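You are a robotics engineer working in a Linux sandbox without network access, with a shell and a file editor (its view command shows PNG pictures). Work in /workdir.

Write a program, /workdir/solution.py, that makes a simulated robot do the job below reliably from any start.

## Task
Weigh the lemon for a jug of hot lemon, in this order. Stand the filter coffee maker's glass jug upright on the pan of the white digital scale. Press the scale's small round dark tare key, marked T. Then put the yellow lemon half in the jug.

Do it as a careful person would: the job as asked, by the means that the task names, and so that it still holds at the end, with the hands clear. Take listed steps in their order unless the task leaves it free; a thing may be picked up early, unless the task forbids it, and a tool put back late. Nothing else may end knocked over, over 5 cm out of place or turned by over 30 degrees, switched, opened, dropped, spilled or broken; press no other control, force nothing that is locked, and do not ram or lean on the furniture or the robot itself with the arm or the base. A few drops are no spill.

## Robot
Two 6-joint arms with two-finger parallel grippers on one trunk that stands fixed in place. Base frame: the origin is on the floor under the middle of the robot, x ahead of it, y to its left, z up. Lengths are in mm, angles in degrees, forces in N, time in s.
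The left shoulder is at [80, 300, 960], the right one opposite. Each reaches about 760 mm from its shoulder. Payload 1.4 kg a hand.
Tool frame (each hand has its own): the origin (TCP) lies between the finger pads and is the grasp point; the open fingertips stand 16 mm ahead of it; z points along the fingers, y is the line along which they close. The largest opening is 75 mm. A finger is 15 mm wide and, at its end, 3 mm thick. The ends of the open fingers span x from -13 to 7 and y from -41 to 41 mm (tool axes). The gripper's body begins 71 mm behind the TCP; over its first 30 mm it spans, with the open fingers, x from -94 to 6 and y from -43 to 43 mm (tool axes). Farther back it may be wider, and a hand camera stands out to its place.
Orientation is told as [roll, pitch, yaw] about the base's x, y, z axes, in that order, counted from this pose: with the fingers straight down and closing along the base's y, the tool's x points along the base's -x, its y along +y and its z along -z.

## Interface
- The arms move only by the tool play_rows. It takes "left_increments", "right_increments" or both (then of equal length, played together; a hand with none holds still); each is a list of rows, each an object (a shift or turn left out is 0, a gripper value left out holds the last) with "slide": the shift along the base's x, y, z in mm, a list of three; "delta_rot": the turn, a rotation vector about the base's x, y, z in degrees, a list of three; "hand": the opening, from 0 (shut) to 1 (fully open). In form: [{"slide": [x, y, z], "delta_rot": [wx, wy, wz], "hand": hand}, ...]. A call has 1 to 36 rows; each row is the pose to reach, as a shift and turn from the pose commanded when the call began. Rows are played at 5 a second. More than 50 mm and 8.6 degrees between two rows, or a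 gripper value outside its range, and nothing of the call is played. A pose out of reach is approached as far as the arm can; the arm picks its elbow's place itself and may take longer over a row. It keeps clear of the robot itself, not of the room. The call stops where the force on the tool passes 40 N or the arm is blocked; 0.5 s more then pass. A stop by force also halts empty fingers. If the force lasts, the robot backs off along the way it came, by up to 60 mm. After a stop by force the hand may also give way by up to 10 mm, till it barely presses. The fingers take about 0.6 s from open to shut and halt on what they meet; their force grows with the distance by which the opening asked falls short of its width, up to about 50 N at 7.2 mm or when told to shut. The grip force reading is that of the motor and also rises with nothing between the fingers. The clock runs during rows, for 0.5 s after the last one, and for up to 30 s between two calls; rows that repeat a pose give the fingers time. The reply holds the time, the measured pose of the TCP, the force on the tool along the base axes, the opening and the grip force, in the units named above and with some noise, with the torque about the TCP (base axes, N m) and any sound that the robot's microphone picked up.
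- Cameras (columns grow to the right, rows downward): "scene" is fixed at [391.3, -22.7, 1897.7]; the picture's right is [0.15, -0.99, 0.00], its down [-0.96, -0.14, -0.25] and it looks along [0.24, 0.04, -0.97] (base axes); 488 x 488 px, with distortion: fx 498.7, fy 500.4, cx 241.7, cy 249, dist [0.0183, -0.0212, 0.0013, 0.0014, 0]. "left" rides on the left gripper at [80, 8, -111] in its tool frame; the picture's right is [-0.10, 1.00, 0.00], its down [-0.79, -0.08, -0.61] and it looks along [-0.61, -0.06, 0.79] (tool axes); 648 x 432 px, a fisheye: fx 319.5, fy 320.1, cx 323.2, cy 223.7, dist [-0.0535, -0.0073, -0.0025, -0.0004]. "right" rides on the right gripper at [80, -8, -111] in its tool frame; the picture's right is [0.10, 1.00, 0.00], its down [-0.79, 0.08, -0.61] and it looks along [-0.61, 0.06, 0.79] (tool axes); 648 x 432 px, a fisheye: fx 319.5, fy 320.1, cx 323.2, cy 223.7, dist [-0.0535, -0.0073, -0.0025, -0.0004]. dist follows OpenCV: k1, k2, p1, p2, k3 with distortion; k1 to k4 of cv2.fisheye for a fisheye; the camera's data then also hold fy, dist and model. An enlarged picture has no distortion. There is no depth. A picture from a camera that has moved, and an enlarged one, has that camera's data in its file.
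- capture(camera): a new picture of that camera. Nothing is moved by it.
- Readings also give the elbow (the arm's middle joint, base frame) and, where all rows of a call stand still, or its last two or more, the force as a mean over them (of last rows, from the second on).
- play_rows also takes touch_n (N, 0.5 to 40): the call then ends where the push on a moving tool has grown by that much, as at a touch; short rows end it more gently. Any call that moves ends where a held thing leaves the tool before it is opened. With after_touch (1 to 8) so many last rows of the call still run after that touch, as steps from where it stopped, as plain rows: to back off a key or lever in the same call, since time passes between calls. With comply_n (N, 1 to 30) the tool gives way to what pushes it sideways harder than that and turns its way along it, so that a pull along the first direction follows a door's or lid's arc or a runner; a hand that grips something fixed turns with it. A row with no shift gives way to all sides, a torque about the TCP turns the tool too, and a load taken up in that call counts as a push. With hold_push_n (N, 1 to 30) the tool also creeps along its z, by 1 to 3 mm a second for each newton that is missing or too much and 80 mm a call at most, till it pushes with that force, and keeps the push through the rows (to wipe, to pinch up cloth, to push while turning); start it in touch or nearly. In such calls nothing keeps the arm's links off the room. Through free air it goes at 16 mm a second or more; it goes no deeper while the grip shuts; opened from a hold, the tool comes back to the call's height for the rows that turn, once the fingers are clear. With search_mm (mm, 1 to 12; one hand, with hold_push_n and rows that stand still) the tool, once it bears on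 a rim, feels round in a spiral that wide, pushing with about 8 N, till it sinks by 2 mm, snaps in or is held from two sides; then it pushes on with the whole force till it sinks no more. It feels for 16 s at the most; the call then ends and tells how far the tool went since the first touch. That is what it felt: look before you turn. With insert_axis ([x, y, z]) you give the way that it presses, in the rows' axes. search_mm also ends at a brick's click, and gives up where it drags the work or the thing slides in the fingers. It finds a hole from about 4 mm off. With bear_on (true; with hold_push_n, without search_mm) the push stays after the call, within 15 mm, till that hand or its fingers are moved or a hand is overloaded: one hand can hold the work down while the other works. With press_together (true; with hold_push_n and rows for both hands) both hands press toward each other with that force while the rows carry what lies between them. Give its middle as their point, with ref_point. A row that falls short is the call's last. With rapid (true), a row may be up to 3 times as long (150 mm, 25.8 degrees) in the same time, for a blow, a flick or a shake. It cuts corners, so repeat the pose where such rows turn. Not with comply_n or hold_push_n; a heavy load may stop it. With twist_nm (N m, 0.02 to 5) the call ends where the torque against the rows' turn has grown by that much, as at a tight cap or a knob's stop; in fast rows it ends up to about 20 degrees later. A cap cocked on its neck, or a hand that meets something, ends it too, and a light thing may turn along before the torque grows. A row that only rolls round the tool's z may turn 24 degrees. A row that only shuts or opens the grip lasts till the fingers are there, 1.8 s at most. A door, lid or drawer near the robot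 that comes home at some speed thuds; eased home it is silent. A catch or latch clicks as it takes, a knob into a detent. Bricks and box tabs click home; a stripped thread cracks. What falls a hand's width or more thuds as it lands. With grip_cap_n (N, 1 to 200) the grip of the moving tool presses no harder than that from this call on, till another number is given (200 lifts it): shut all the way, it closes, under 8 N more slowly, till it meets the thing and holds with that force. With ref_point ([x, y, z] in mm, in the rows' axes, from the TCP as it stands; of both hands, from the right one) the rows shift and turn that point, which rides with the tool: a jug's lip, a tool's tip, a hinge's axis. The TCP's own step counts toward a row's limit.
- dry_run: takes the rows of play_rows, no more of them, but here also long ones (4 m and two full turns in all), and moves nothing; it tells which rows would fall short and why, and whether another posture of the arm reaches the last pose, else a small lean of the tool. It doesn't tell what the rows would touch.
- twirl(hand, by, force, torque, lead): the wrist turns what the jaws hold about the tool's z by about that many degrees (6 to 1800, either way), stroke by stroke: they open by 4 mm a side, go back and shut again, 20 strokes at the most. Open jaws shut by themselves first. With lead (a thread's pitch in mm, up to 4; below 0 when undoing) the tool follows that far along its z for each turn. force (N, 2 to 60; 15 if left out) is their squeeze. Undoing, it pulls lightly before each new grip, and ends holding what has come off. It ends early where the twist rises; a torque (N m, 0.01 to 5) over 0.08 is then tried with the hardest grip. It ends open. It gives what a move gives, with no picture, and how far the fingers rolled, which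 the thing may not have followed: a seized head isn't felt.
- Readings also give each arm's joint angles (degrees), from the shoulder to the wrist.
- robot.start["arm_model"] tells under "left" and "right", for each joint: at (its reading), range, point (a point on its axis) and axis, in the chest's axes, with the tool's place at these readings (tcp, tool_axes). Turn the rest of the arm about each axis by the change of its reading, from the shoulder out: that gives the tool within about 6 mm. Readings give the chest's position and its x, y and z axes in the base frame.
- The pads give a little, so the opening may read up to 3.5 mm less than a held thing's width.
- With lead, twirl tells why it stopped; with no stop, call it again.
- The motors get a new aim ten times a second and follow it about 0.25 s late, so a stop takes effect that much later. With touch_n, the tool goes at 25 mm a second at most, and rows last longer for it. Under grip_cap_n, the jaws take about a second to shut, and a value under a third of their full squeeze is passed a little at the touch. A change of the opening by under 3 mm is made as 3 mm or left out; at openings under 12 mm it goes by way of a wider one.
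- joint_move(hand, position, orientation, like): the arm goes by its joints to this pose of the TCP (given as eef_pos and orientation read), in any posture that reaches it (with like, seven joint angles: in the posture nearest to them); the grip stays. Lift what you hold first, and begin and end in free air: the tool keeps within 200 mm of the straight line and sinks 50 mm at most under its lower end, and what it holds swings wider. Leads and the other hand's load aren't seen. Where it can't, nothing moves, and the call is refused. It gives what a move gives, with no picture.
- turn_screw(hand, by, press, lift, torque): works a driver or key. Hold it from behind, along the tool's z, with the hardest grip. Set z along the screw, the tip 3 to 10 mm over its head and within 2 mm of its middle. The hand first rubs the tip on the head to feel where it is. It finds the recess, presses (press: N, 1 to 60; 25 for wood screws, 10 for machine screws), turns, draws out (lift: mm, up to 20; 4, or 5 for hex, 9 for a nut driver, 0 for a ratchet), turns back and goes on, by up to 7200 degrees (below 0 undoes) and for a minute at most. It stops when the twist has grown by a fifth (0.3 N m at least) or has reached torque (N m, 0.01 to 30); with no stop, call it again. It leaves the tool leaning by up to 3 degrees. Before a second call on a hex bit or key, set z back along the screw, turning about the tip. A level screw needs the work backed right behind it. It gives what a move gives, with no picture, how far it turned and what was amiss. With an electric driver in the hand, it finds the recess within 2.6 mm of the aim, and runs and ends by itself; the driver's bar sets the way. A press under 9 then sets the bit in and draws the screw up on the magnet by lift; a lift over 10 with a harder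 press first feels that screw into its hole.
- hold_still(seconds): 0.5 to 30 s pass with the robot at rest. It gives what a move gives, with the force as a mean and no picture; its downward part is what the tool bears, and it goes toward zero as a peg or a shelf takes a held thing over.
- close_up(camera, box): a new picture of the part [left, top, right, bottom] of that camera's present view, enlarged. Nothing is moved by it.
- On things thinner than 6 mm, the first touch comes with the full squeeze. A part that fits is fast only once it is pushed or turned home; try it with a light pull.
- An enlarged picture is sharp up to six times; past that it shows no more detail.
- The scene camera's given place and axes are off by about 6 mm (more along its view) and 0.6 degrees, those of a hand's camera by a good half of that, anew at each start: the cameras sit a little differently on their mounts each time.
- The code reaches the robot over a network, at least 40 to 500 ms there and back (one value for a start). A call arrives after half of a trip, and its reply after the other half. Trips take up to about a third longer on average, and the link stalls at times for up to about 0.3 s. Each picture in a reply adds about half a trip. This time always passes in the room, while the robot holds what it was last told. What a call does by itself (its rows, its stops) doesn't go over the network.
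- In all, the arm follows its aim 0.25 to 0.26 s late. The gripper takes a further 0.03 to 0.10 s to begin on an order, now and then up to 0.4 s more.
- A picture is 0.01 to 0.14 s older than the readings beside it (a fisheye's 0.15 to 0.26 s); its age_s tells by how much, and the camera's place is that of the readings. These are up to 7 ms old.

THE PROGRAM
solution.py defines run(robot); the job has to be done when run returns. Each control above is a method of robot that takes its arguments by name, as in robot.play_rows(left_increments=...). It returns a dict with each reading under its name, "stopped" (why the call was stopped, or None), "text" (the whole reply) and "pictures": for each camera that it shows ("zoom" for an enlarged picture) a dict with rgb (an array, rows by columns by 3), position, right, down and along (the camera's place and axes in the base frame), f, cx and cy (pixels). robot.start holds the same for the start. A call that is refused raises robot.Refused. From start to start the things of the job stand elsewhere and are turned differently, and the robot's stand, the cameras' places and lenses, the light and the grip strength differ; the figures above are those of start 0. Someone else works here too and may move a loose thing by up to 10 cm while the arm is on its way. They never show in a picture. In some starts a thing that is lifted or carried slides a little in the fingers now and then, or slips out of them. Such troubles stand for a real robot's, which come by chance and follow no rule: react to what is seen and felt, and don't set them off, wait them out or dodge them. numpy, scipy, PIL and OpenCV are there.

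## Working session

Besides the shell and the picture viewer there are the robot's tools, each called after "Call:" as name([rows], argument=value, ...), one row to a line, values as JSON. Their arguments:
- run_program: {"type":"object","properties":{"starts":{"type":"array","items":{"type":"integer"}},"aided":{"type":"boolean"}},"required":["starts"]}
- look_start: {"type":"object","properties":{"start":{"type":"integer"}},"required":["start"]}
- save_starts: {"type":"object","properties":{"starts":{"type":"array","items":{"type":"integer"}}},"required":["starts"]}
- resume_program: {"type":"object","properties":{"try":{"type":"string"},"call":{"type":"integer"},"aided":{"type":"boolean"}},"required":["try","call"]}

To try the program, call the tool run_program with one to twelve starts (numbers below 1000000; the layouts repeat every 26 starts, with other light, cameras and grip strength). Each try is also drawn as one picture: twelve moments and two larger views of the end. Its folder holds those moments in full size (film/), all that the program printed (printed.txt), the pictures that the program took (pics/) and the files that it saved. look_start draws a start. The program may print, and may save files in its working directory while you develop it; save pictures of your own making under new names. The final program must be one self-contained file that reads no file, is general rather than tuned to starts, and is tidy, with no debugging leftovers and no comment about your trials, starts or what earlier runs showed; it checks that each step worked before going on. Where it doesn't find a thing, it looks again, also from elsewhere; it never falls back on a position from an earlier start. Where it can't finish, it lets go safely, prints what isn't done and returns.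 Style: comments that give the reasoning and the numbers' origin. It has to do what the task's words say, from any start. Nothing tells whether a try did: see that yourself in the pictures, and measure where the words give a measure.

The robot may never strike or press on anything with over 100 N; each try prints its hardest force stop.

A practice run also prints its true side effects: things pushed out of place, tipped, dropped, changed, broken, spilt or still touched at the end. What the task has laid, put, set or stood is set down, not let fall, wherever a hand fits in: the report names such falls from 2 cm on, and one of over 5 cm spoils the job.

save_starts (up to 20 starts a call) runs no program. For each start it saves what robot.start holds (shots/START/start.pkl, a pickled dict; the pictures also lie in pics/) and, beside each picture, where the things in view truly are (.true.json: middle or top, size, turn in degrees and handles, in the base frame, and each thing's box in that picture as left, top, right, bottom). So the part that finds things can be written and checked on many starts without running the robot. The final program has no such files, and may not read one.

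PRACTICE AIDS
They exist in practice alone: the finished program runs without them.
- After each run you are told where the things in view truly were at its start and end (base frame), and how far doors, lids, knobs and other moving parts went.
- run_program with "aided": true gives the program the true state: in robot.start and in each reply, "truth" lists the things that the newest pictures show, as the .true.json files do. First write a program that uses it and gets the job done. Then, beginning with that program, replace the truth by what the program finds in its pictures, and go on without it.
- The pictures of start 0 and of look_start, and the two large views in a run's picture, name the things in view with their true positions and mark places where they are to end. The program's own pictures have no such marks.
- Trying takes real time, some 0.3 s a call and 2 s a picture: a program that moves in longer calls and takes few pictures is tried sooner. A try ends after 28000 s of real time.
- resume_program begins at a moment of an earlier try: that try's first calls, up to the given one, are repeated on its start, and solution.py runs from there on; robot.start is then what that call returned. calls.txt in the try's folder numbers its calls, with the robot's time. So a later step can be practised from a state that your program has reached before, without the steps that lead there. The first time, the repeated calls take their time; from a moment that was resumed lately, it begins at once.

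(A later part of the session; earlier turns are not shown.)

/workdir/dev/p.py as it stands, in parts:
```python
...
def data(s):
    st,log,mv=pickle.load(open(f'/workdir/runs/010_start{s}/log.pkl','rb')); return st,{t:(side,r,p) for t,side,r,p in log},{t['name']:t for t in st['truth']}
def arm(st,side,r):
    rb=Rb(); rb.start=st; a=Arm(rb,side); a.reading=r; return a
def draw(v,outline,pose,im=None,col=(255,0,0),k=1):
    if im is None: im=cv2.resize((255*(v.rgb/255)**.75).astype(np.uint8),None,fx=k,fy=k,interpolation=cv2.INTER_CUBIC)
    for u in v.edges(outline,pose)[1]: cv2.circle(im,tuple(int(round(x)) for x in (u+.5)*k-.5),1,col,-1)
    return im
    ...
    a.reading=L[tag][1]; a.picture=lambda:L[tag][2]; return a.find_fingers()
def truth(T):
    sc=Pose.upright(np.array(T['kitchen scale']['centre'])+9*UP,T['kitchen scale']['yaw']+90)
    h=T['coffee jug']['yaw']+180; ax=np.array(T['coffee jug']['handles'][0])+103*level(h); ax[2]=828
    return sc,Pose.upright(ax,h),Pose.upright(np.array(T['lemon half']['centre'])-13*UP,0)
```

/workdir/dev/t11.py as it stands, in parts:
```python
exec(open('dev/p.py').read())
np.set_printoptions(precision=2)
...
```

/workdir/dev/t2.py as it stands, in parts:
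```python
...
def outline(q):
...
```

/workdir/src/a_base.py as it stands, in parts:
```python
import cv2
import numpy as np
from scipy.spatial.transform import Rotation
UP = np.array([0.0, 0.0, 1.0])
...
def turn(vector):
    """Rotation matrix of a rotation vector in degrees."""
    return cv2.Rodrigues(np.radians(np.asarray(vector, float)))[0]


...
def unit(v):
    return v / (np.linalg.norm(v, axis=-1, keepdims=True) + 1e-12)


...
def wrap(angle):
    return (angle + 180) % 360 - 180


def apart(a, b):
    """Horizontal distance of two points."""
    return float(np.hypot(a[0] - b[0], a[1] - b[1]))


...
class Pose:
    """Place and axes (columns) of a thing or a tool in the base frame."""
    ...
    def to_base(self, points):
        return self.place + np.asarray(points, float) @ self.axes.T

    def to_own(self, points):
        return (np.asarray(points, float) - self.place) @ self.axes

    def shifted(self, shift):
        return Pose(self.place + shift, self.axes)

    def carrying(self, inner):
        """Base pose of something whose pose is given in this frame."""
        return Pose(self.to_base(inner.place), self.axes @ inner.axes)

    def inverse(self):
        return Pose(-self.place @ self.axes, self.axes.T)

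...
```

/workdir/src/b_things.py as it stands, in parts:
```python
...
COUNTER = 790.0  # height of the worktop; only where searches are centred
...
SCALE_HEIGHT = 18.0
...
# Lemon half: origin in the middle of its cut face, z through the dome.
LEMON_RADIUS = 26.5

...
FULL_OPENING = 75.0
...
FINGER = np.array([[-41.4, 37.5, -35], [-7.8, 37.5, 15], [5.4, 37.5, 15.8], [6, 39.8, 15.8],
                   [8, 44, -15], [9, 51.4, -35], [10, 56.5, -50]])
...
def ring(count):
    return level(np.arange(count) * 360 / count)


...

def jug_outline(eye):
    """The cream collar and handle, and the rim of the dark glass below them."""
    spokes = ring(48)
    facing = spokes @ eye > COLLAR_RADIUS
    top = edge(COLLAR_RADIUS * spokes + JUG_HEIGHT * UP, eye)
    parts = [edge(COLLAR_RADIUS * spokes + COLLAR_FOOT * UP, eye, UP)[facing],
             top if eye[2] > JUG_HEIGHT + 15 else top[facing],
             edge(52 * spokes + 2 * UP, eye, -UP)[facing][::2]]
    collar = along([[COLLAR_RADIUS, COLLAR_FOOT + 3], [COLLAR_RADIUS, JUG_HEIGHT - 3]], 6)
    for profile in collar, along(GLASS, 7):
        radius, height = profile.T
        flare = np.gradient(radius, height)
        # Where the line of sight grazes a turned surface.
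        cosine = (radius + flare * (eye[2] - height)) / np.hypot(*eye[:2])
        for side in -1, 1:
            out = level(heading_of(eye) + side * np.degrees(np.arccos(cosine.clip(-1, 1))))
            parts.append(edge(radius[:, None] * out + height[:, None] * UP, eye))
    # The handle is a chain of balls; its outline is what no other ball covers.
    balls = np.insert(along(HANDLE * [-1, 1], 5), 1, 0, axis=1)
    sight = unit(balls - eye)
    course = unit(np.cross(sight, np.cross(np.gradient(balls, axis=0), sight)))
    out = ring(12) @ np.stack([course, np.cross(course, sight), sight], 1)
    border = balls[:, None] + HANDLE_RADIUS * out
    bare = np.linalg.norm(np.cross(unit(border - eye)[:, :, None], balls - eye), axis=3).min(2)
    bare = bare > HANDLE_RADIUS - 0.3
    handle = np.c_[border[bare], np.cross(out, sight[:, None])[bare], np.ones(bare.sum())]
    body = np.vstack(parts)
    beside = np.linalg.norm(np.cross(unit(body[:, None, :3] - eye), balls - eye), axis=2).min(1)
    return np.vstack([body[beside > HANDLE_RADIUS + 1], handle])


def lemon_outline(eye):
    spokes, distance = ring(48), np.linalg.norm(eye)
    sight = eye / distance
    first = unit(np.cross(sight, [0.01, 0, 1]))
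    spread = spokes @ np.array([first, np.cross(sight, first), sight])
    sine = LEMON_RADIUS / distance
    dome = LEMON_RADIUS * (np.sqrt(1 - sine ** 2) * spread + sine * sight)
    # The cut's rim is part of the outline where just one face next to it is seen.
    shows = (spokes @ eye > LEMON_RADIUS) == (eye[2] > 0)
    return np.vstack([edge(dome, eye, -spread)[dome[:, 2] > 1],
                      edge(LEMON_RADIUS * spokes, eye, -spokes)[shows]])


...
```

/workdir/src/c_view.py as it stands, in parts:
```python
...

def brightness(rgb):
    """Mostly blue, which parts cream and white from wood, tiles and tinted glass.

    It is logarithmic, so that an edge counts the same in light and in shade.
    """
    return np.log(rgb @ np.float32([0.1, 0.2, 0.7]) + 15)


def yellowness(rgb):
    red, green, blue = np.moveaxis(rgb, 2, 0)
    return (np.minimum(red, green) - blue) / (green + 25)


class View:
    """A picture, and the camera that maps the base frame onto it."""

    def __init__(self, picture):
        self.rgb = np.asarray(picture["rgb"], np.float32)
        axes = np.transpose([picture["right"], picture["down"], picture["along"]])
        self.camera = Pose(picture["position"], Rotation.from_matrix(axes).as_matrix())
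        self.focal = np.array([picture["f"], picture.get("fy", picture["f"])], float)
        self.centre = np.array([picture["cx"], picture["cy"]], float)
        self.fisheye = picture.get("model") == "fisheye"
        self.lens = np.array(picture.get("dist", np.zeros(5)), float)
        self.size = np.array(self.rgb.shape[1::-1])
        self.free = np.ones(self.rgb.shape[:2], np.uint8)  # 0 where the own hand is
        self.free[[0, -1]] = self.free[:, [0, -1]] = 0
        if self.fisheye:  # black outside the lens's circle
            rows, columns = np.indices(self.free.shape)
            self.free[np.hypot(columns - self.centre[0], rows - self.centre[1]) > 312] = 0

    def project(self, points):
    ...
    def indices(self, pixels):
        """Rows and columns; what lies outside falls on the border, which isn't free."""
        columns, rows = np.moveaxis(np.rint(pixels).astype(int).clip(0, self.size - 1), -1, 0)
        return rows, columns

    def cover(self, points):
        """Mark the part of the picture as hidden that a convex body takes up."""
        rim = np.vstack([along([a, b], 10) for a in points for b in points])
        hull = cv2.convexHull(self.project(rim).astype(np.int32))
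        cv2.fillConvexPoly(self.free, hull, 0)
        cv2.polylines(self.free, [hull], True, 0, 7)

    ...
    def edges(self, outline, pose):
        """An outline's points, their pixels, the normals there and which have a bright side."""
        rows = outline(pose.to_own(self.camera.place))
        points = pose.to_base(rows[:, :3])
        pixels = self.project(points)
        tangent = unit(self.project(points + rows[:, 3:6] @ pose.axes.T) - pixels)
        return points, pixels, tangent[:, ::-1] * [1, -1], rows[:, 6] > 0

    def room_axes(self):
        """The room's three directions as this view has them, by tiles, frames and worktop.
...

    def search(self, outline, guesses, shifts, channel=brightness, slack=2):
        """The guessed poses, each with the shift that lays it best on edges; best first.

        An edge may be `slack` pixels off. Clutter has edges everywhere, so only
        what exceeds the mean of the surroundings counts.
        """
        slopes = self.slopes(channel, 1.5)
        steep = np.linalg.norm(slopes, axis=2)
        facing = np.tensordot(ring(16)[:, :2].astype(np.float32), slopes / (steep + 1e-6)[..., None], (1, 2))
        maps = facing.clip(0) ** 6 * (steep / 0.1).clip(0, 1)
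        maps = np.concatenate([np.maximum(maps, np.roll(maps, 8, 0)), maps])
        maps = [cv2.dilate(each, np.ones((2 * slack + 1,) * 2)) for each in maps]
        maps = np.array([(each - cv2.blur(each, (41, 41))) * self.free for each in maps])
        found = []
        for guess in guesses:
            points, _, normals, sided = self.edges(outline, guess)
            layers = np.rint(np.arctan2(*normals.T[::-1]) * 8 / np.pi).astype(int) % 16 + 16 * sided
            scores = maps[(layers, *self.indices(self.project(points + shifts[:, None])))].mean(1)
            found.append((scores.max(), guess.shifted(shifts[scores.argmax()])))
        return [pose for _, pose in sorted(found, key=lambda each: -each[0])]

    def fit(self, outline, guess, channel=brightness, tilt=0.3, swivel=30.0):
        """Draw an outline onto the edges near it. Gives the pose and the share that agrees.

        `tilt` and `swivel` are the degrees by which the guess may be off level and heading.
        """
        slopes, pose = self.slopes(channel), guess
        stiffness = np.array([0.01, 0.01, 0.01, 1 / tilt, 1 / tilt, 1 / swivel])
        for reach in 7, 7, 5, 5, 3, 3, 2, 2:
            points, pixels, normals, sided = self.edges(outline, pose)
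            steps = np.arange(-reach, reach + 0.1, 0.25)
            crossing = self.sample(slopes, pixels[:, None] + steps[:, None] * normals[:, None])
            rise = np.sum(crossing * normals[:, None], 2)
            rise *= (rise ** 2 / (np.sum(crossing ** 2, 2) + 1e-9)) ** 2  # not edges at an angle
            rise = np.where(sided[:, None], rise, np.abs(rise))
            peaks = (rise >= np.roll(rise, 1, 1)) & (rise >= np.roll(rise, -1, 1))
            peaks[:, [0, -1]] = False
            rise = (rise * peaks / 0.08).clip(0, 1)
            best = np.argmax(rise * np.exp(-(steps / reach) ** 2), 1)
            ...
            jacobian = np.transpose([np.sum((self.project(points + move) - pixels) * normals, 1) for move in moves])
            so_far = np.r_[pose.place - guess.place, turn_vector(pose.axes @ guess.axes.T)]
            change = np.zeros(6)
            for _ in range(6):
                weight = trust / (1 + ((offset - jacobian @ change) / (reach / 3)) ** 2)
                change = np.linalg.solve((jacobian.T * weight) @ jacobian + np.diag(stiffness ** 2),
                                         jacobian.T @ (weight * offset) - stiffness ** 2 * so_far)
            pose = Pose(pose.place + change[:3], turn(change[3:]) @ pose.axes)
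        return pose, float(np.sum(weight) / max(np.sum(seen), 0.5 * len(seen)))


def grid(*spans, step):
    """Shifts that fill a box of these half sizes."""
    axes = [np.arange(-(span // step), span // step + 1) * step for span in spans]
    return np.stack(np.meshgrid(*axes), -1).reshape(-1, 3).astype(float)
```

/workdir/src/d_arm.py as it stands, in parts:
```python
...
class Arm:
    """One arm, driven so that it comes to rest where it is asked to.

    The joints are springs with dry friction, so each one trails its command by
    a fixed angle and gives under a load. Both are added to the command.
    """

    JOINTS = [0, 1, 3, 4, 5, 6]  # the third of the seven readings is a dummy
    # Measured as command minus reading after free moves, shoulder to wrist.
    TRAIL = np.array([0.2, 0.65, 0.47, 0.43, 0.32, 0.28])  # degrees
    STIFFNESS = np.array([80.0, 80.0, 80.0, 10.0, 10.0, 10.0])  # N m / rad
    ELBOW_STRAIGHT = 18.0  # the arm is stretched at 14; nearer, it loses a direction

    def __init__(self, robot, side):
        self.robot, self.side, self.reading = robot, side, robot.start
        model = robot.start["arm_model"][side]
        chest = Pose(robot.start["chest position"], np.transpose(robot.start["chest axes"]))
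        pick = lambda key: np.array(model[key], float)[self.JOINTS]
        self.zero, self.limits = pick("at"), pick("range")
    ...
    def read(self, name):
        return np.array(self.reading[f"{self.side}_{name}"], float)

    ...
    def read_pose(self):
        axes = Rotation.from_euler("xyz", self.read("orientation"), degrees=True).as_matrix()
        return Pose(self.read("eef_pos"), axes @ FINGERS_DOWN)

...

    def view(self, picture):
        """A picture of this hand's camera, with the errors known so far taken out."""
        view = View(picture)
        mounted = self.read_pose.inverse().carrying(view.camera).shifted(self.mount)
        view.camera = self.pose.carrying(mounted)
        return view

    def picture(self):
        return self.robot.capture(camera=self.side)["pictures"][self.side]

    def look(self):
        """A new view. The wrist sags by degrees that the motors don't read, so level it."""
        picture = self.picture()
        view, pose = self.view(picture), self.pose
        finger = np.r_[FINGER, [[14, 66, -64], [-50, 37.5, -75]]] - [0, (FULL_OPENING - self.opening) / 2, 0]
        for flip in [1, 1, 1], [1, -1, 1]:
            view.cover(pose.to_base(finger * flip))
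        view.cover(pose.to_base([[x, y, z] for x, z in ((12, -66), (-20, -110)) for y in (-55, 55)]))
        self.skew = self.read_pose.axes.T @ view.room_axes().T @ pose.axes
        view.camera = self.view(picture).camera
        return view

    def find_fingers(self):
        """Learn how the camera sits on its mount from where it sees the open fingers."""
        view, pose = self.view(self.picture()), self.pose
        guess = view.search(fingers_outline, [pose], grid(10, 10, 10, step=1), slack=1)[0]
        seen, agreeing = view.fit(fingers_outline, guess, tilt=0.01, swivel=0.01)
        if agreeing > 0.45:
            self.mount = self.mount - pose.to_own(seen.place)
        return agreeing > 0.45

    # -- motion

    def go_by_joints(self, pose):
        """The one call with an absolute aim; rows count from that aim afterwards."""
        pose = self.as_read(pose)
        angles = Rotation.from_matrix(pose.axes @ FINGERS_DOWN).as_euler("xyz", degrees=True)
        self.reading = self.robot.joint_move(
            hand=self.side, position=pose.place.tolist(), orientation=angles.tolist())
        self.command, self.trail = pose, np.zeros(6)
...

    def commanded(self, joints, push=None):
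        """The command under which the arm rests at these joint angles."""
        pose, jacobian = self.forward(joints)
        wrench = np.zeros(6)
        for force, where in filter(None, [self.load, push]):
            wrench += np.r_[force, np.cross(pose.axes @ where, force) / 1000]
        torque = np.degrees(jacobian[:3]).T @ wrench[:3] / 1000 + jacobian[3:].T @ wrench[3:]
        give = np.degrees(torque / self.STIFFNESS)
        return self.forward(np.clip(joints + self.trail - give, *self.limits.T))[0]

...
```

```bash
cd /workdir && python3 - <<'E'
s=open('src/a_base.py').read()
s=s.replace('import cv2\n','from collections import namedtuple\n\nimport cv2\n',1)
open('src/a_base.py','w').write(s)

s=open('src/b_things.py').read()
s=s.replace('''def jug_outline(eye):
    """The cream collar and handle, and the rim of the dark glass below them."""''','''def body_outline(eye):
    """The jug without its handle: the cream collar, and the dark glass below it."""''')
s=s.replace('''    # The handle is a chain of balls; its outline is what no other ball covers.
''','''    return np.vstack(parts)


def jug_outline(eye):
    # The handle is a chain of balls; its outline is what no other ball covers.
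''').replace('    body = np.vstack(parts)\n','    body = body_outline(eye)\n')
s=s.replace('LEMON_RADIUS = 26.5','LEMON_RADIUS = 26.4')
s+='''

def brightness(rgb):
    """Mostly blue, which parts cream and white from wood, tiles and tinted glass.

    It is logarithmic, so that an edge counts the same in light and in shade.
    """
    return np.log(rgb @ np.float32([0.1, 0.2, 0.7]) + 15)


def yellowness(rgb):
    """About 1 on the lemon, and next to nothing on what is grey, cream or orange."""
    red, green, blue = np.moveaxis(rgb, 2, 0)
    return (green - blue - 0.5 * np.abs(red - green)) / 80


# size: radius of its outline. enough: share of the outline that has to lie on edges.
# height: of its origin over the worktop. In a search of the whole worktop the rough
# outline is tried in each attitude, then the full one at each turn from there.
Thing = namedtuple("Thing", "name outline channel size enough height rough attitudes turns",
                   defaults=[None] * 4)
SCALE = Thing("scale", scale_outline, brightness, 140, 0.45, SCALE_HEIGHT, scale_outline,
              [heading * UP for heading in range(0, 180, 10)], [-4, 0, 4, 176, 180, 184])
JUG = Thing("jug", jug_outline, brightness, 70, 0.35, 25, body_outline,
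            [0 * UP], range(-120, 120, 4))
LEMON = Thing("lemon", lemon_outline, yellowness, LEMON_RADIUS, 0.5, 10, lemon_outline,
              [0 * UP, [180, 0, 0]], [0])
FINGERS = Thing("fingers", fingers_outline, brightness, 60, 0.35)
'''
open('src/b_things.py','w').write(s)

s=open('src/c_view.py').read()
i=s.index('def brightness'); j=s.index('class View'); s=s[:i]+s[j:]
s=s[:s.index('\n\ndef grid')]
i=s.index('    def search'); j=s.index('    def fit')
s=s[:i]+'''    def edge_maps(self, channel):
        """For 16 directions, without and with a bright side: has a pixel such an edge near it?

        Clutter has edges everywhere, so only what exceeds the mean around it counts.
        """
        if channel not in self.maps:
            slopes = self.slopes(channel, 1.5)
            steep = np.linalg.norm(slopes, axis=2)
            cosines = np.tensordot(np.float32(ring(16)[:, :2]), slopes, (1, 2)) / (steep + 1e-6)
            maps = cosines.clip(0) ** 6 * (steep / 0.1).clip(0, 1)
            maps = np.concatenate([np.maximum(maps, np.roll(maps, 8, 0)), maps])
            maps = [cv2.dilate(each, np.ones((5, 5))) for each in maps]
            self.maps[channel] = np.array([each - cv2.blur(each, (41, 41)) for each in maps]) * self.free
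        return self.maps[channel]

    def search(self, thing, guesses, spread, step=3):
        """The guessed poses, each shifted by up to `spread` mm onto edges; the best first.

        The shifts move or scale the outline by `step` pixels at a time.
        """
        found = []
        for guess in guesses:
            distance = np.linalg.norm(guess.place - self.camera.place)
            sight = unit(guess.place - self.camera.place)
            side = unit(np.cross(sight, self.camera.axes[:, 1]))
            ways = np.array([side, np.cross(sight, side), sight])
            strides = step * distance / self.focal[0] * np.array([1, 1, distance / thing.size])
            counts = np.abs(ways).sum(1) * spread // strides
            lattice = np.stack(np.meshgrid(*(np.arange(-n, n + 1) for n in counts)), -1).reshape(-1, 3)
            shifts = lattice * strides @ ways
            shifts = shifts[np.abs(shifts).max(1) <= spread]
            points, _, normals, sided = self.edges(thing.outline, guess)
            layers = np.rint(np.arctan2(*normals.T[::-1]) * 8 / np.pi).astype(int) % 16 + 16 * sided
            rows, columns = self.indices(self.project(points + shifts[:, None]))
            scores = self.edge_maps(thing.channel)[layers, rows, columns].mean(1)
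            found.append((scores.max(), guess.shifted(shifts[scores.argmax()])))
        return [pose for _, pose in sorted(found, key=lambda each: -each[0])]

'''+s[j:]
s=s.replace('''    def fit(self, outline, guess, channel=brightness, tilt=0.3, swivel=30.0):
        """Draw an outline onto the edges near it. Gives the pose and the share that agrees.''','''    def fit(self, thing, guess, tilt=0.3, swivel=30.0):
        """Draw an outline onto the edges near it. Gives the share that agrees, and the pose.''')
s=s.replace('slopes, pose = self.slopes(channel), guess','slopes, pose = self.slopes(thing.channel), guess').replace('self.edges(outline, pose)\n            steps','self.edges(thing.outline, pose)\n            steps')
s=s.replace('return pose, float(np.sum(weight) / max(np.sum(seen), 0.5 * len(seen)))','return np.sum(weight) / max(np.sum(seen), 0.5 * len(seen)), pose')
s=s.replace("        self.free = np.ones(","        self.maps = {}\n        self.free = np.ones(")
s+='''
    def best(self, thing, poses, **freedom):
        share, pose = max((self.fit(thing, pose, **freedom) for pose in poses),
                          key=lambda each: each[0], default=(0, None))
        self.share = share
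        return pose if share >= thing.enough else None

    def locate(self, thing, guess, spread, turns=(0,), **freedom):
        """The pose of a thing that is within `spread` mm of the guess, or None."""
        poses = self.search(thing, [guess.turned(angle) for angle in turns], spread)
        return self.best(thing, poses[:3], **freedom)

    def scan(self, thing):
        """The pose of a thing anywhere on the worktop within the arms' reach, or None."""
        cells = np.array([[x, y, COUNTER + thing.height]
                          for x in range(450, 951, 100) for y in range(-550, 451, 100)])
        shown = self.free[self.indices(self.project(cells + 30 * UP))] > 0
        cells = cells[shown & (np.linalg.norm(cells - self.camera.place, axis=1) > 150)]
        guesses = [Pose(cell, turn(attitude)) for cell in cells for attitude in thing.attitudes]
        poses = []
        for rough in self.search(thing._replace(outline=thing.rough), guesses, 55, step=4)[:8]:
            poses += self.search(thing, [rough.turned(angle) for angle in thing.turns], 15)[:2]
        return self.best(thing, poses)
'''
open('src/c_view.py','w').write(s)

s=open('src/a_base.py').read()
s=s.replace('''    def carrying(self''','''    def turned(self, angle):
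        return Pose(self.place, turn(angle * UP) @ self.axes)

    def carrying(self''')
open('src/a_base.py','w').write(s)

s=open('src/d_arm.py').read()
i=s.index('    def view(self'); j=s.index('    # -- motion')
s=s[:i]+'''    def view(self, picture):
        """A picture of this hand's camera, with the errors known so far taken out."""
        view, pose = View(picture), self.pose
        view.camera = pose.carrying(self.read_pose.inverse().carrying(view.camera).shifted(self.mount))
        return view

    def look(self):
        """A new view, in which the hand's own fingers and body are masked."""
        view = self.view(self.robot.capture(camera=self.side)["pictures"][self.side])
        finger = np.r_[FINGER, [[14, 66, -64], [-50, 37.5, -75]]]
        finger[:, 1] -= (FULL_OPENING - self.opening) / 2
        body = np.array([[x, y, z] for x, z in ((12, -66), (-20, -110)) for y in (-55, 55)])
        for part in finger, finger * [1, -1, 1], body:
            view.cover(self.pose.to_base(part))
        return view

    def calibrate(self):
        """Learn how the camera sits on the open hand, and how the hand hangs on the arm."""
        view = self.view(self.robot.capture(camera=self.side)["pictures"][self.side])
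        fingers = view.locate(FINGERS, self.pose, 10, tilt=0.01, swivel=0.01)
        if fingers is not None:
            self.mount = self.mount - self.pose.to_own(fingers.place)
        self.skew = self.read_pose.axes.T @ self.look().room_axes().T @ self.pose.axes

'''+s[j:]
s=s.replace('''    TRAIL = np.array([0.2, 0.65, 0.47, 0.43, 0.32, 0.28])  # degrees
''','''    TRAIL = np.array([0.2, 0.6, 0.45, 0.43, 0.28, 0.25])  # degrees, at a reach of 470 mm
    TRAIL_GROWTH = np.array([0, 1.8, 1.8, 0, 0, 0]) / 1000  # per mm of reach beyond that
''')
s=s.replace('''    def commanded(self''','''    def friction(self):
        return self.TRAIL + self.TRAIL_GROWTH * max(apart(self.pose.place, self.pivots[0]) - 470, 0)

    def commanded(self''')
open('src/d_arm.py','w').write(s)
s=open('dev/p.py').read()
s=s[:s.index('def look(')]+'''def use(a,L,tag):
    a.reading=L[tag][1]; a.robot.capture=lambda camera:{'pictures':{camera:L[tag][2]}}; return a
'''+s[s.index('def truth'):]
s=s.replace("v.edges(outline,pose)","v.edges(getattr(outline,'outline',outline),pose)")
open('dev/p.py','w').write(s)
E
cat > dev/t12.py <<'E'
exec(open('dev/p.py').read())
def rep(v,th,tr):
    t=time.time(); P=v.scan(th); return f'{th.name} {v.share:.2f} '+('NONE' if P is None else f'{P.place-tr.place} {wrap(P.heading-tr.heading):.0f} {P.tilt:.0f}')+f' {time.time()-t:.0f}s |'
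for s in map(int,sys.argv[1:]):
    st,L,T=data(s); sc,jug,lem=truth(T)
    a=arm(st,'left',st); use(a,L,'survey').calibrate(); o=[rep(a.look(),JUG,jug)]
    a=arm(st,'right',st); use(a,L,'park').calibrate(); v=a.look(); o+=[rep(v,SCALE,sc),rep(v,LEMON,lem)]
    v=View(L['scene'][2]); o+=[rep(v,SCALE,sc),rep(v,LEMON,lem)]; print(s,*o,flush=True)
E
export OMP_NUM_THREADS=1 OPENBLAS_NUM_THREADS=1; (python3 dev/t12.py 3 6 8 12 13 16 > /tmp/o1 2>&1 &  python3 dev/t12.py 18 19 20 22 25 27 >/tmp/o2 2>&1; wait); cat /tmp/o1 /tmp/o2
```

```text
3 jug 0.64 [-8.1 -9.5 16.5] -1 0 2s | scale 0.77 [ 2.7 -1.4 -2.7] 0 1 25s | lemon 0.91 [ 8.8 -2.3 -1.9] 0 0 0s | scale 0.84 [-0.1  4.5 13.2] 0 0 2s | lemon 0.92 [ 17.  -13.7 -44.8] 3 0 0s |
6 jug 0.64 [-1.6 -6.5 -9.8] -2 0 3s | scale 0.76 [-2.   2.5  7.9] 1 0 24s | lemon 0.89 [5.8 2.1 4.7] 0 0 0s | scale 0.81 [ 4.5 -6.1 10.7] -0 0 2s | lemon 0.94 [ 10.1  -4.8 -21.7] -0 180 0s |
c_view:129: RuntimeWarning: Mean of empty slice.
numpy/_core/_methods.py:136: RuntimeWarning: invalid value encountered in divide
  ret = um.true_divide(
8 jug 0.63 [-0.9 -5.  -1.5] -1 0 3s | scale 0.75 [-1.5  5.3  3.1] 1 0 24s | lemon 0.89 [1.8 2.7 3.8] 3 0 0s | scale 0.81 [ 2.2 -1.1 -8.4] -1 0 3s | lemon 0.94 [  5.2 -13.  -62.3] 2 0 0s |
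12 jug 0.55 [  7.6  -1.8 -22.3] -1 0 2s | scale 0.63 [-0.9 -0.6  3.9] 1 0 24s | lemon 0.82 [3.7 2.1 3.2] 2 0 0s | scale 0.82 [ 2.5  6.  -4.5] 0 0 3s | lemon 0.93 [ 22.   -5.9 -51.4] -0 0 0s |
13 jug 0.63 [ 3.2 -7.1 -3.8] -1 0 2s | scale 0.75 [-0.5  1.2  1.8] 1 0 25s | lemon 0.90 [ 9.1 -1.2  0.3] -2 0 0s | scale 0.82 [ -5.1 -18.8  11. ] -0 0 3s | lemon 0.91 [ 11.7 -20.9 -43.4] 2 0 0s |
16 jug 0.65 [-5.5 -9.9  4.1] -2 0 2s | scale 0.75 [-1.7  2.2  1.8] 1 0 24s | lemon 0.91 [ 7.1  0.7 -2.1] -0 0 0s | scale 0.85 [-5.4 11.9  6.7] -0 0 2s | lemon 0.92 [ -1.1   8.9 -41.4] -2 180 0s |
18 jug 0.61 [ -7.3 -10.1   7. ] -2 0 2s | scale 0.78 [ 0.9  2.5 -4.1] 1 0 24s | lemon 0.91 [ 17.   -1.1 -10.3] 1 0 0s | scale 0.86 [-2.4 -0.3 17.8] -0 0 2s | lemon 0.92 [  7.7 -17.2 -47.6] 2 0 0s |
19 jug 0.61 [-2.  -5.9 -0.7] -1 0 3s | scale 0.74 [ 2.8 -0.3 -8.5] 0 0 28s | lemon 0.88 [  9.9   1.9 -12. ] 0 0 0s | scale 0.86 [-12.6   5.8   4.9] 0 0 2s | lemon 0.93 [ -1.8   6.8 -34.6] 3 0 0s |
20 jug 0.64 [-7.4 -9.5 -2.4] -2 0 3s | scale 0.76 [1.9 3.4 1.2] 1 1 26s | lemon 0.92 [ 9.1  0.8 -3. ] 3 0 0s | scale 0.83 [-1.4 -6.2 20.2] -0 0 2s | lemon 0.92 [  0.7  -8.3 -16.4] -0 0 0s |
22 jug 0.62 [ -2.2  -6.7 -13.8] -2 0 2s | scale 0.76 [-3.9  3.6 15.5] 0 0 21s | lemon 0.88 [ 6.1  4.3 11.5] 2 0 0s | scale 0.83 [ 7.5  1.9 20.1] 0 0 2s | lemon 0.90 [ 13.   -5.1 -21.4] -0 180 0s |
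25 jug 0.62 [-16.6 -11.7  13. ] -2 0 2s | scale 0.79 [ 0.1  2.2 -3.9] 0 0 24s | lemon 0.88 [ 16.2   1.2 -10.7] -0 0 0s | scale 0.81 [-1.4  6.9 -8.2] 0 0 3s | lemon 0.91 [ 15.7  -1.  -53.1] -0 0 0s |
27 jug 0.61 [-8.2 -8.1 13.8] -1 0 3s | scale 0.72 [-0.1 -0.6  9. ] 0 0 24s | lemon 0.90 [ 5.6 -0.8  6.7] -5 0 0s | scale 0.81 [ 1.1  4.4 -7.5] -0 0 3s | lemon 0.93 [ 10.1 -12.8 -70.9] 0 0 0s |
```

```bash
cd /workdir && sed -i 's/\[dome\[:, 2\] > 1\]/[dome[:, 2] > 0]/' src/b_things.py && cat > dev/t9.py <<'E'
exec(open('dev/p.py').read())
E=[]
for s in S:
    if s in(12,16,20): continue
    st,L,T=data(s); sc,jug,lem=truth(T)
    a=arm(st,'right',st); use(a,L,'park').calibrate()
    v=use(a,L,'key30').look(); P=v.locate(SCALE,sc,40,tilt=5)
    true=sc.carrying(P.inverse().carrying(a.pose)); a.skew=a.read_pose.axes.T@true.axes; off=true.place-a.pose.place; o=[]
    for tag in('park','key30','lem80','lem55','lem35'):
        v=use(a,L,tag).look(); P=v.locate(LEMON,lem,40,tilt=3)
        if P is None: o.append([np.nan]*4); continue
        e=P.place+off-lem.place; sight=lem.place-off-v.camera.place; o.append([np.linalg.norm(sight),e@unit(sight),e[2],P.tilt])
    E.append(o)
print(np.nanmean(E,0),np.nanstd(E,0),sep='\n')
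E
python3 dev/t9.py
```

```text
[[448.3  10.9  -4.6   1.1]
 [252.4   7.9  -3.7   0.8]
 [220.2   3.7  -1.    0.7]
 [172.8   3.   -0.1   0.7]
 [165.9   3.5  -0.7   0.6]]
[[59.5  5.4  3.4  0.3]
 [75.4  4.4  1.   0.4]
 [ 4.3  1.   1.5  0.3]
 [ 3.9  0.7  1.3  0.4]
 [ 4.6  0.5  1.3  0.4]]
```

```bash
cd /workdir; ls; ls src dev; cat src/a_base.py src/b_things.py
```

```text
dev
pics
runs
shots
solution.py
src
start0
dev:
D.pkl
SV.pkl
a.png
b.png
cam.py
dbg.py
head.py
kin.py
m0.png
m1.py
m12.png
m2.py
m24.png
m3.py
m4.py
m5.py
m6.py
mont.py
ov.py
p.py
t0.py
t1.py
t10.py
t11.py
t12.py
t2.py
t3.py
t4.py
t5.py
t6.py
t7.py
t8.py
t9.py
v1.py
v2.py
v3.py

src:
a_base.py
b_things.py
c_view.py
d_arm.py
from collections import namedtuple

import cv2
import numpy as np
from scipy.spatial.transform import Rotation

UP = np.array([0.0, 0.0, 1.0])
FINGERS_DOWN = np.diag([-1.0, 1.0, -1.0])  # tool axes at orientation [0, 0, 0]


class Unfinished(Exception):
    """A step could not be done; the message says which and why."""


# ---------------------------------------------------------------- geometry

def turn(vector):
    """Rotation matrix of a rotation vector in degrees."""
    return cv2.Rodrigues(np.radians(np.asarray(vector, float)))[0]


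def turn_vector(matrix):
    return Rotation.from_matrix(matrix).as_rotvec(degrees=True)


def unit(v):
    return v / (np.linalg.norm(v, axis=-1, keepdims=True) + 1e-12)


def level(heading):
    """Horizontal unit vector(s) of a heading in degrees."""
    a = np.radians(heading)
    return np.stack([np.cos(a), np.sin(a), 0 * a], -1)


def heading_of(v):
    return float(np.degrees(np.arctan2(v[1], v[0])))


def wrap(angle):
    return (angle + 180) % 360 - 180


def apart(a, b):
    """Horizontal distance of two points."""
    return float(np.hypot(a[0] - b[0], a[1] - b[1]))


def tool_axes(heading, lean):
    """Fingers leaning from straight down toward a heading, jaws level."""
    return turn(heading * UP) @ turn([0, -lean, 0]) @ FINGERS_DOWN


class Pose:
    """Place and axes (columns) of a thing or a tool in the base frame."""

    def __init__(self, place, axes):
        self.place, self.axes = np.array(place, float), np.array(axes, float)

    @classmethod
    def upright(cls, place, heading):
        return cls(place, turn(heading * UP))

    def to_base(self, points):
        return self.place + np.asarray(points, float) @ self.axes.T

    def to_own(self, points):
        return (np.asarray(points, float) - self.place) @ self.axes

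    def shifted(self, shift):
        return Pose(self.place + shift, self.axes)

    def turned(self, angle):
        return Pose(self.place, turn(angle * UP) @ self.axes)

    def carrying(self, inner):
        """Base pose of something whose pose is given in this frame."""
        return Pose(self.to_base(inner.place), self.axes @ inner.axes)

    def inverse(self):
        return Pose(-self.place @ self.axes, self.axes.T)

    @property
    def heading(self):
        return heading_of(self.axes[:, 0])

    @property
    def tilt(self):
        return float(np.degrees(np.arccos(np.clip(self.axes[2, 2], -1, 1))))



# ---------------------------------------------------------------- the things
# Sizes are in mm, measured on pictures of the things. An outline function
# gives, for an eye in the thing's own frame, the edges seen from there.

COUNTER = 790.0  # height of the worktop; only where searches are centred

# Scale: origin in the middle of its top, x from the display toward the back.
SCALE_HALF = np.array([110.0, 85.0])
SCALE_HEIGHT = 18.0
PAN = np.array([18.0, 0.0, 0.0])  # middle of the 140 x 146 weighing area
KEY = np.array([-86.0, -55.0, 3.0])  # middle of the tare key's top
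KEY_RADIUS = 9.2
DISPLAY = np.array([-85.4, 0.0, 0.0])
DISPLAY_HALF = np.array([12.0, 30.0])

# Jug: origin in the middle of its foot, x from the handle toward the spout.
JUG_HEIGHT = 129.0
JUG_RADIUS = 61.0
COLLAR_RADIUS, COLLAR_FOOT = 52.2, 102.0
MOUTH_RADIUS = 47.0
GLASS = np.array([[57.7, 8], [61, 57], [50.5, 99]])  # radius, height
HANDLE = np.array([[55, 118], [87, 115.5], [99, 109], [102.6, 96], [100.4, 60],
                   [97.5, 41], [89.6, 35], [72, 32]])  # its middle line, likewise
HANDLE_RADIUS = 8.0

# Lemon half: origin in the middle of its cut face, z through the dome.
LEMON_RADIUS = 26.4

# Hand, in the tool frame.
FULL_OPENING = 75.0
TIP = np.array([5.5, 0.0, 15.0])  # the fingertips' corner that is lowest when they lean
# An open finger as its camera sees it: up the inner edge, over the tip, down the outer.
FINGER = np.array([[-41.4, 37.5, -35], [-7.8, 37.5, 15], [5.4, 37.5, 15.8], [6, 39.8, 15.8],
                   [8, 44, -15], [9, 51.4, -35], [10, 56.5, -50]])


def along(corners, spacing):
    """Evenly spaced points on a polyline."""
    corners = np.asarray(corners, float)
    run = np.r_[0, np.cumsum(np.linalg.norm(np.diff(corners, axis=0), axis=1))]
    at = np.linspace(0, run[-1], int(run[-1] / spacing) + 2)
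    return np.stack([np.interp(at, run, column) for column in corners.T], -1)


def ring(count):
    return level(np.arange(count) * 360 / count)


def edge(points, eye, bright=None):
    """Rows of point, tangent and whether the brighter side is known.

    `bright` points to that side; the tangent is turned so that it tells it.
    """
    tangent = unit(np.gradient(points, axis=0))
    if bright is not None:
        tangent *= np.sign(np.sum(np.cross(tangent, points - eye) * bright, -1))[:, None]
    return np.c_[points, tangent, np.full(len(points), bright is not None)]


def scale_outline(eye):
    corner = 25.0  # radius of the plate's corners; the plate is 5 thick
    arcs = level(np.add.outer(np.arange(4) * 90, np.linspace(0, 90, 6)))
    middles = np.sign(arcs[:, 2]) * np.r_[SCALE_HALF - corner, 0]
    rim = (middles[:, None] + corner * arcs).reshape(-1, 3)
    rim = along(np.r_[rim, rim[:1]], 8)[:-1]
    outward = np.cross(np.gradient(rim, axis=0), UP)
    rim[:, 2] = np.where(np.sum((eye - rim) * outward, 1) > 0, -5, -0.5)
    spokes = ring(16)
    key = KEY + KEY_RADIUS * spokes
    key[np.sum((eye - key) * spokes, 1) > 0, 2] = 0
    box = np.array([[1, 1, 0], [-1, 1, 0], [-1, -1, 0], [1, -1, 0]]) * np.r_[DISPLAY_HALF, 0]
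    sides = [edge(DISPLAY + along([a, b], 8)[1:-1], eye, a + b)
             for a, b in zip(box, np.roll(box, 1, 0))]
    return np.vstack([edge(rim, eye, -outward), edge(key, eye, spokes), *sides])


def body_outline(eye):
    """The jug without its handle: the cream collar, and the dark glass below it."""
    spokes = ring(48)
    facing = spokes @ eye > COLLAR_RADIUS
    top = edge(COLLAR_RADIUS * spokes + JUG_HEIGHT * UP, eye)
    parts = [edge(COLLAR_RADIUS * spokes + COLLAR_FOOT * UP, eye, UP)[facing],
             top if eye[2] > JUG_HEIGHT + 15 else top[facing],
             edge(52 * spokes + 2 * UP, eye, -UP)[facing][::2]]
    collar = along([[COLLAR_RADIUS, COLLAR_FOOT + 3], [COLLAR_RADIUS, JUG_HEIGHT - 3]], 6)
    for profile in collar, along(GLASS, 7):
        radius, height = profile.T
        flare = np.gradient(radius, height)
        # Where the line of sight grazes a turned surface.
        cosine = (radius + flare * (eye[2] - height)) / np.hypot(*eye[:2])
        for side in -1, 1:
            out = level(heading_of(eye) + side * np.degrees(np.arccos(cosine.clip(-1, 1))))
            parts.append(edge(radius[:, None] * out + height[:, None] * UP, eye))
    return np.vstack(parts)


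def jug_outline(eye):
    # The handle is a chain of balls; its outline is what no other ball covers.
    balls = np.insert(along(HANDLE * [-1, 1], 5), 1, 0, axis=1)
    sight = unit(balls - eye)
    course = unit(np.cross(sight, np.cross(np.gradient(balls, axis=0), sight)))
    out = ring(12) @ np.stack([course, np.cross(course, sight), sight], 1)
    border = balls[:, None] + HANDLE_RADIUS * out
    bare = np.linalg.norm(np.cross(unit(border - eye)[:, :, None], balls - eye), axis=3).min(2)
    bare = bare > HANDLE_RADIUS - 0.3
    handle = np.c_[border[bare], np.cross(out, sight[:, None])[bare], np.ones(bare.sum())]
    body = body_outline(eye)
    beside = np.linalg.norm(np.cross(unit(body[:, None, :3] - eye), balls - eye), axis=2).min(1)
    return np.vstack([body[beside > HANDLE_RADIUS + 1], handle])


def lemon_outline(eye):
    spokes, distance = ring(48), np.linalg.norm(eye)
    sight = eye / distance
    first = unit(np.cross(sight, [0.01, 0, 1]))
    spread = spokes @ np.array([first, np.cross(sight, first), sight])
    sine = LEMON_RADIUS / distance
    dome = LEMON_RADIUS * (np.sqrt(1 - sine ** 2) * spread + sine * sight)
    # The cut's rim is part of the outline where just one face next to it is seen.
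    shows = (spokes @ eye > LEMON_RADIUS) == (eye[2] > 0)
    return np.vstack([edge(dome, eye, -spread)[dome[:, 2] > 0],
                      edge(LEMON_RADIUS * spokes, eye, -spokes)[shows]])


def fingers_outline(eye):
    return np.vstack([edge(along(FINGER * flip, 3), eye) for flip in ([1, 1, 1], [1, -1, 1])])


def brightness(rgb):
    """Mostly blue, which parts cream and white from wood, tiles and tinted glass.

    It is logarithmic, so that an edge counts the same in light and in shade.
    """
    return np.log(rgb @ np.float32([0.1, 0.2, 0.7]) + 15)


def yellowness(rgb):
    """About 1 on the lemon, and next to nothing on what is grey, cream or orange."""
    red, green, blue = np.moveaxis(rgb, 2, 0)
    return (green - blue - 0.5 * np.abs(red - green)) / 80


# size: radius of its outline. enough: share of the outline that has to lie on edges.
# height: of its origin over the worktop. In a search of the whole worktop the rough
# outline is tried in each attitude, then the full one at each turn from there.
Thing = namedtuple("Thing", "name outline channel size enough height rough attitudes turns",
                   defaults=[None] * 4)
SCALE = Thing("scale", scale_outline, brightness, 140, 0.45, SCALE_HEIGHT, scale_outline,
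              [heading * UP for heading in range(0, 180, 10)], [-4, 0, 4, 176, 180, 184])
JUG = Thing("jug", jug_outline, brightness, 70, 0.35, 25, body_outline,
            [0 * UP], range(-120, 120, 4))
LEMON = Thing("lemon", lemon_outline, yellowness, LEMON_RADIUS, 0.5, 10, lemon_outline,
              [0 * UP, [180, 0, 0]], [0])
FINGERS = Thing("fingers", fingers_outline, brightness, 60, 0.35)
```

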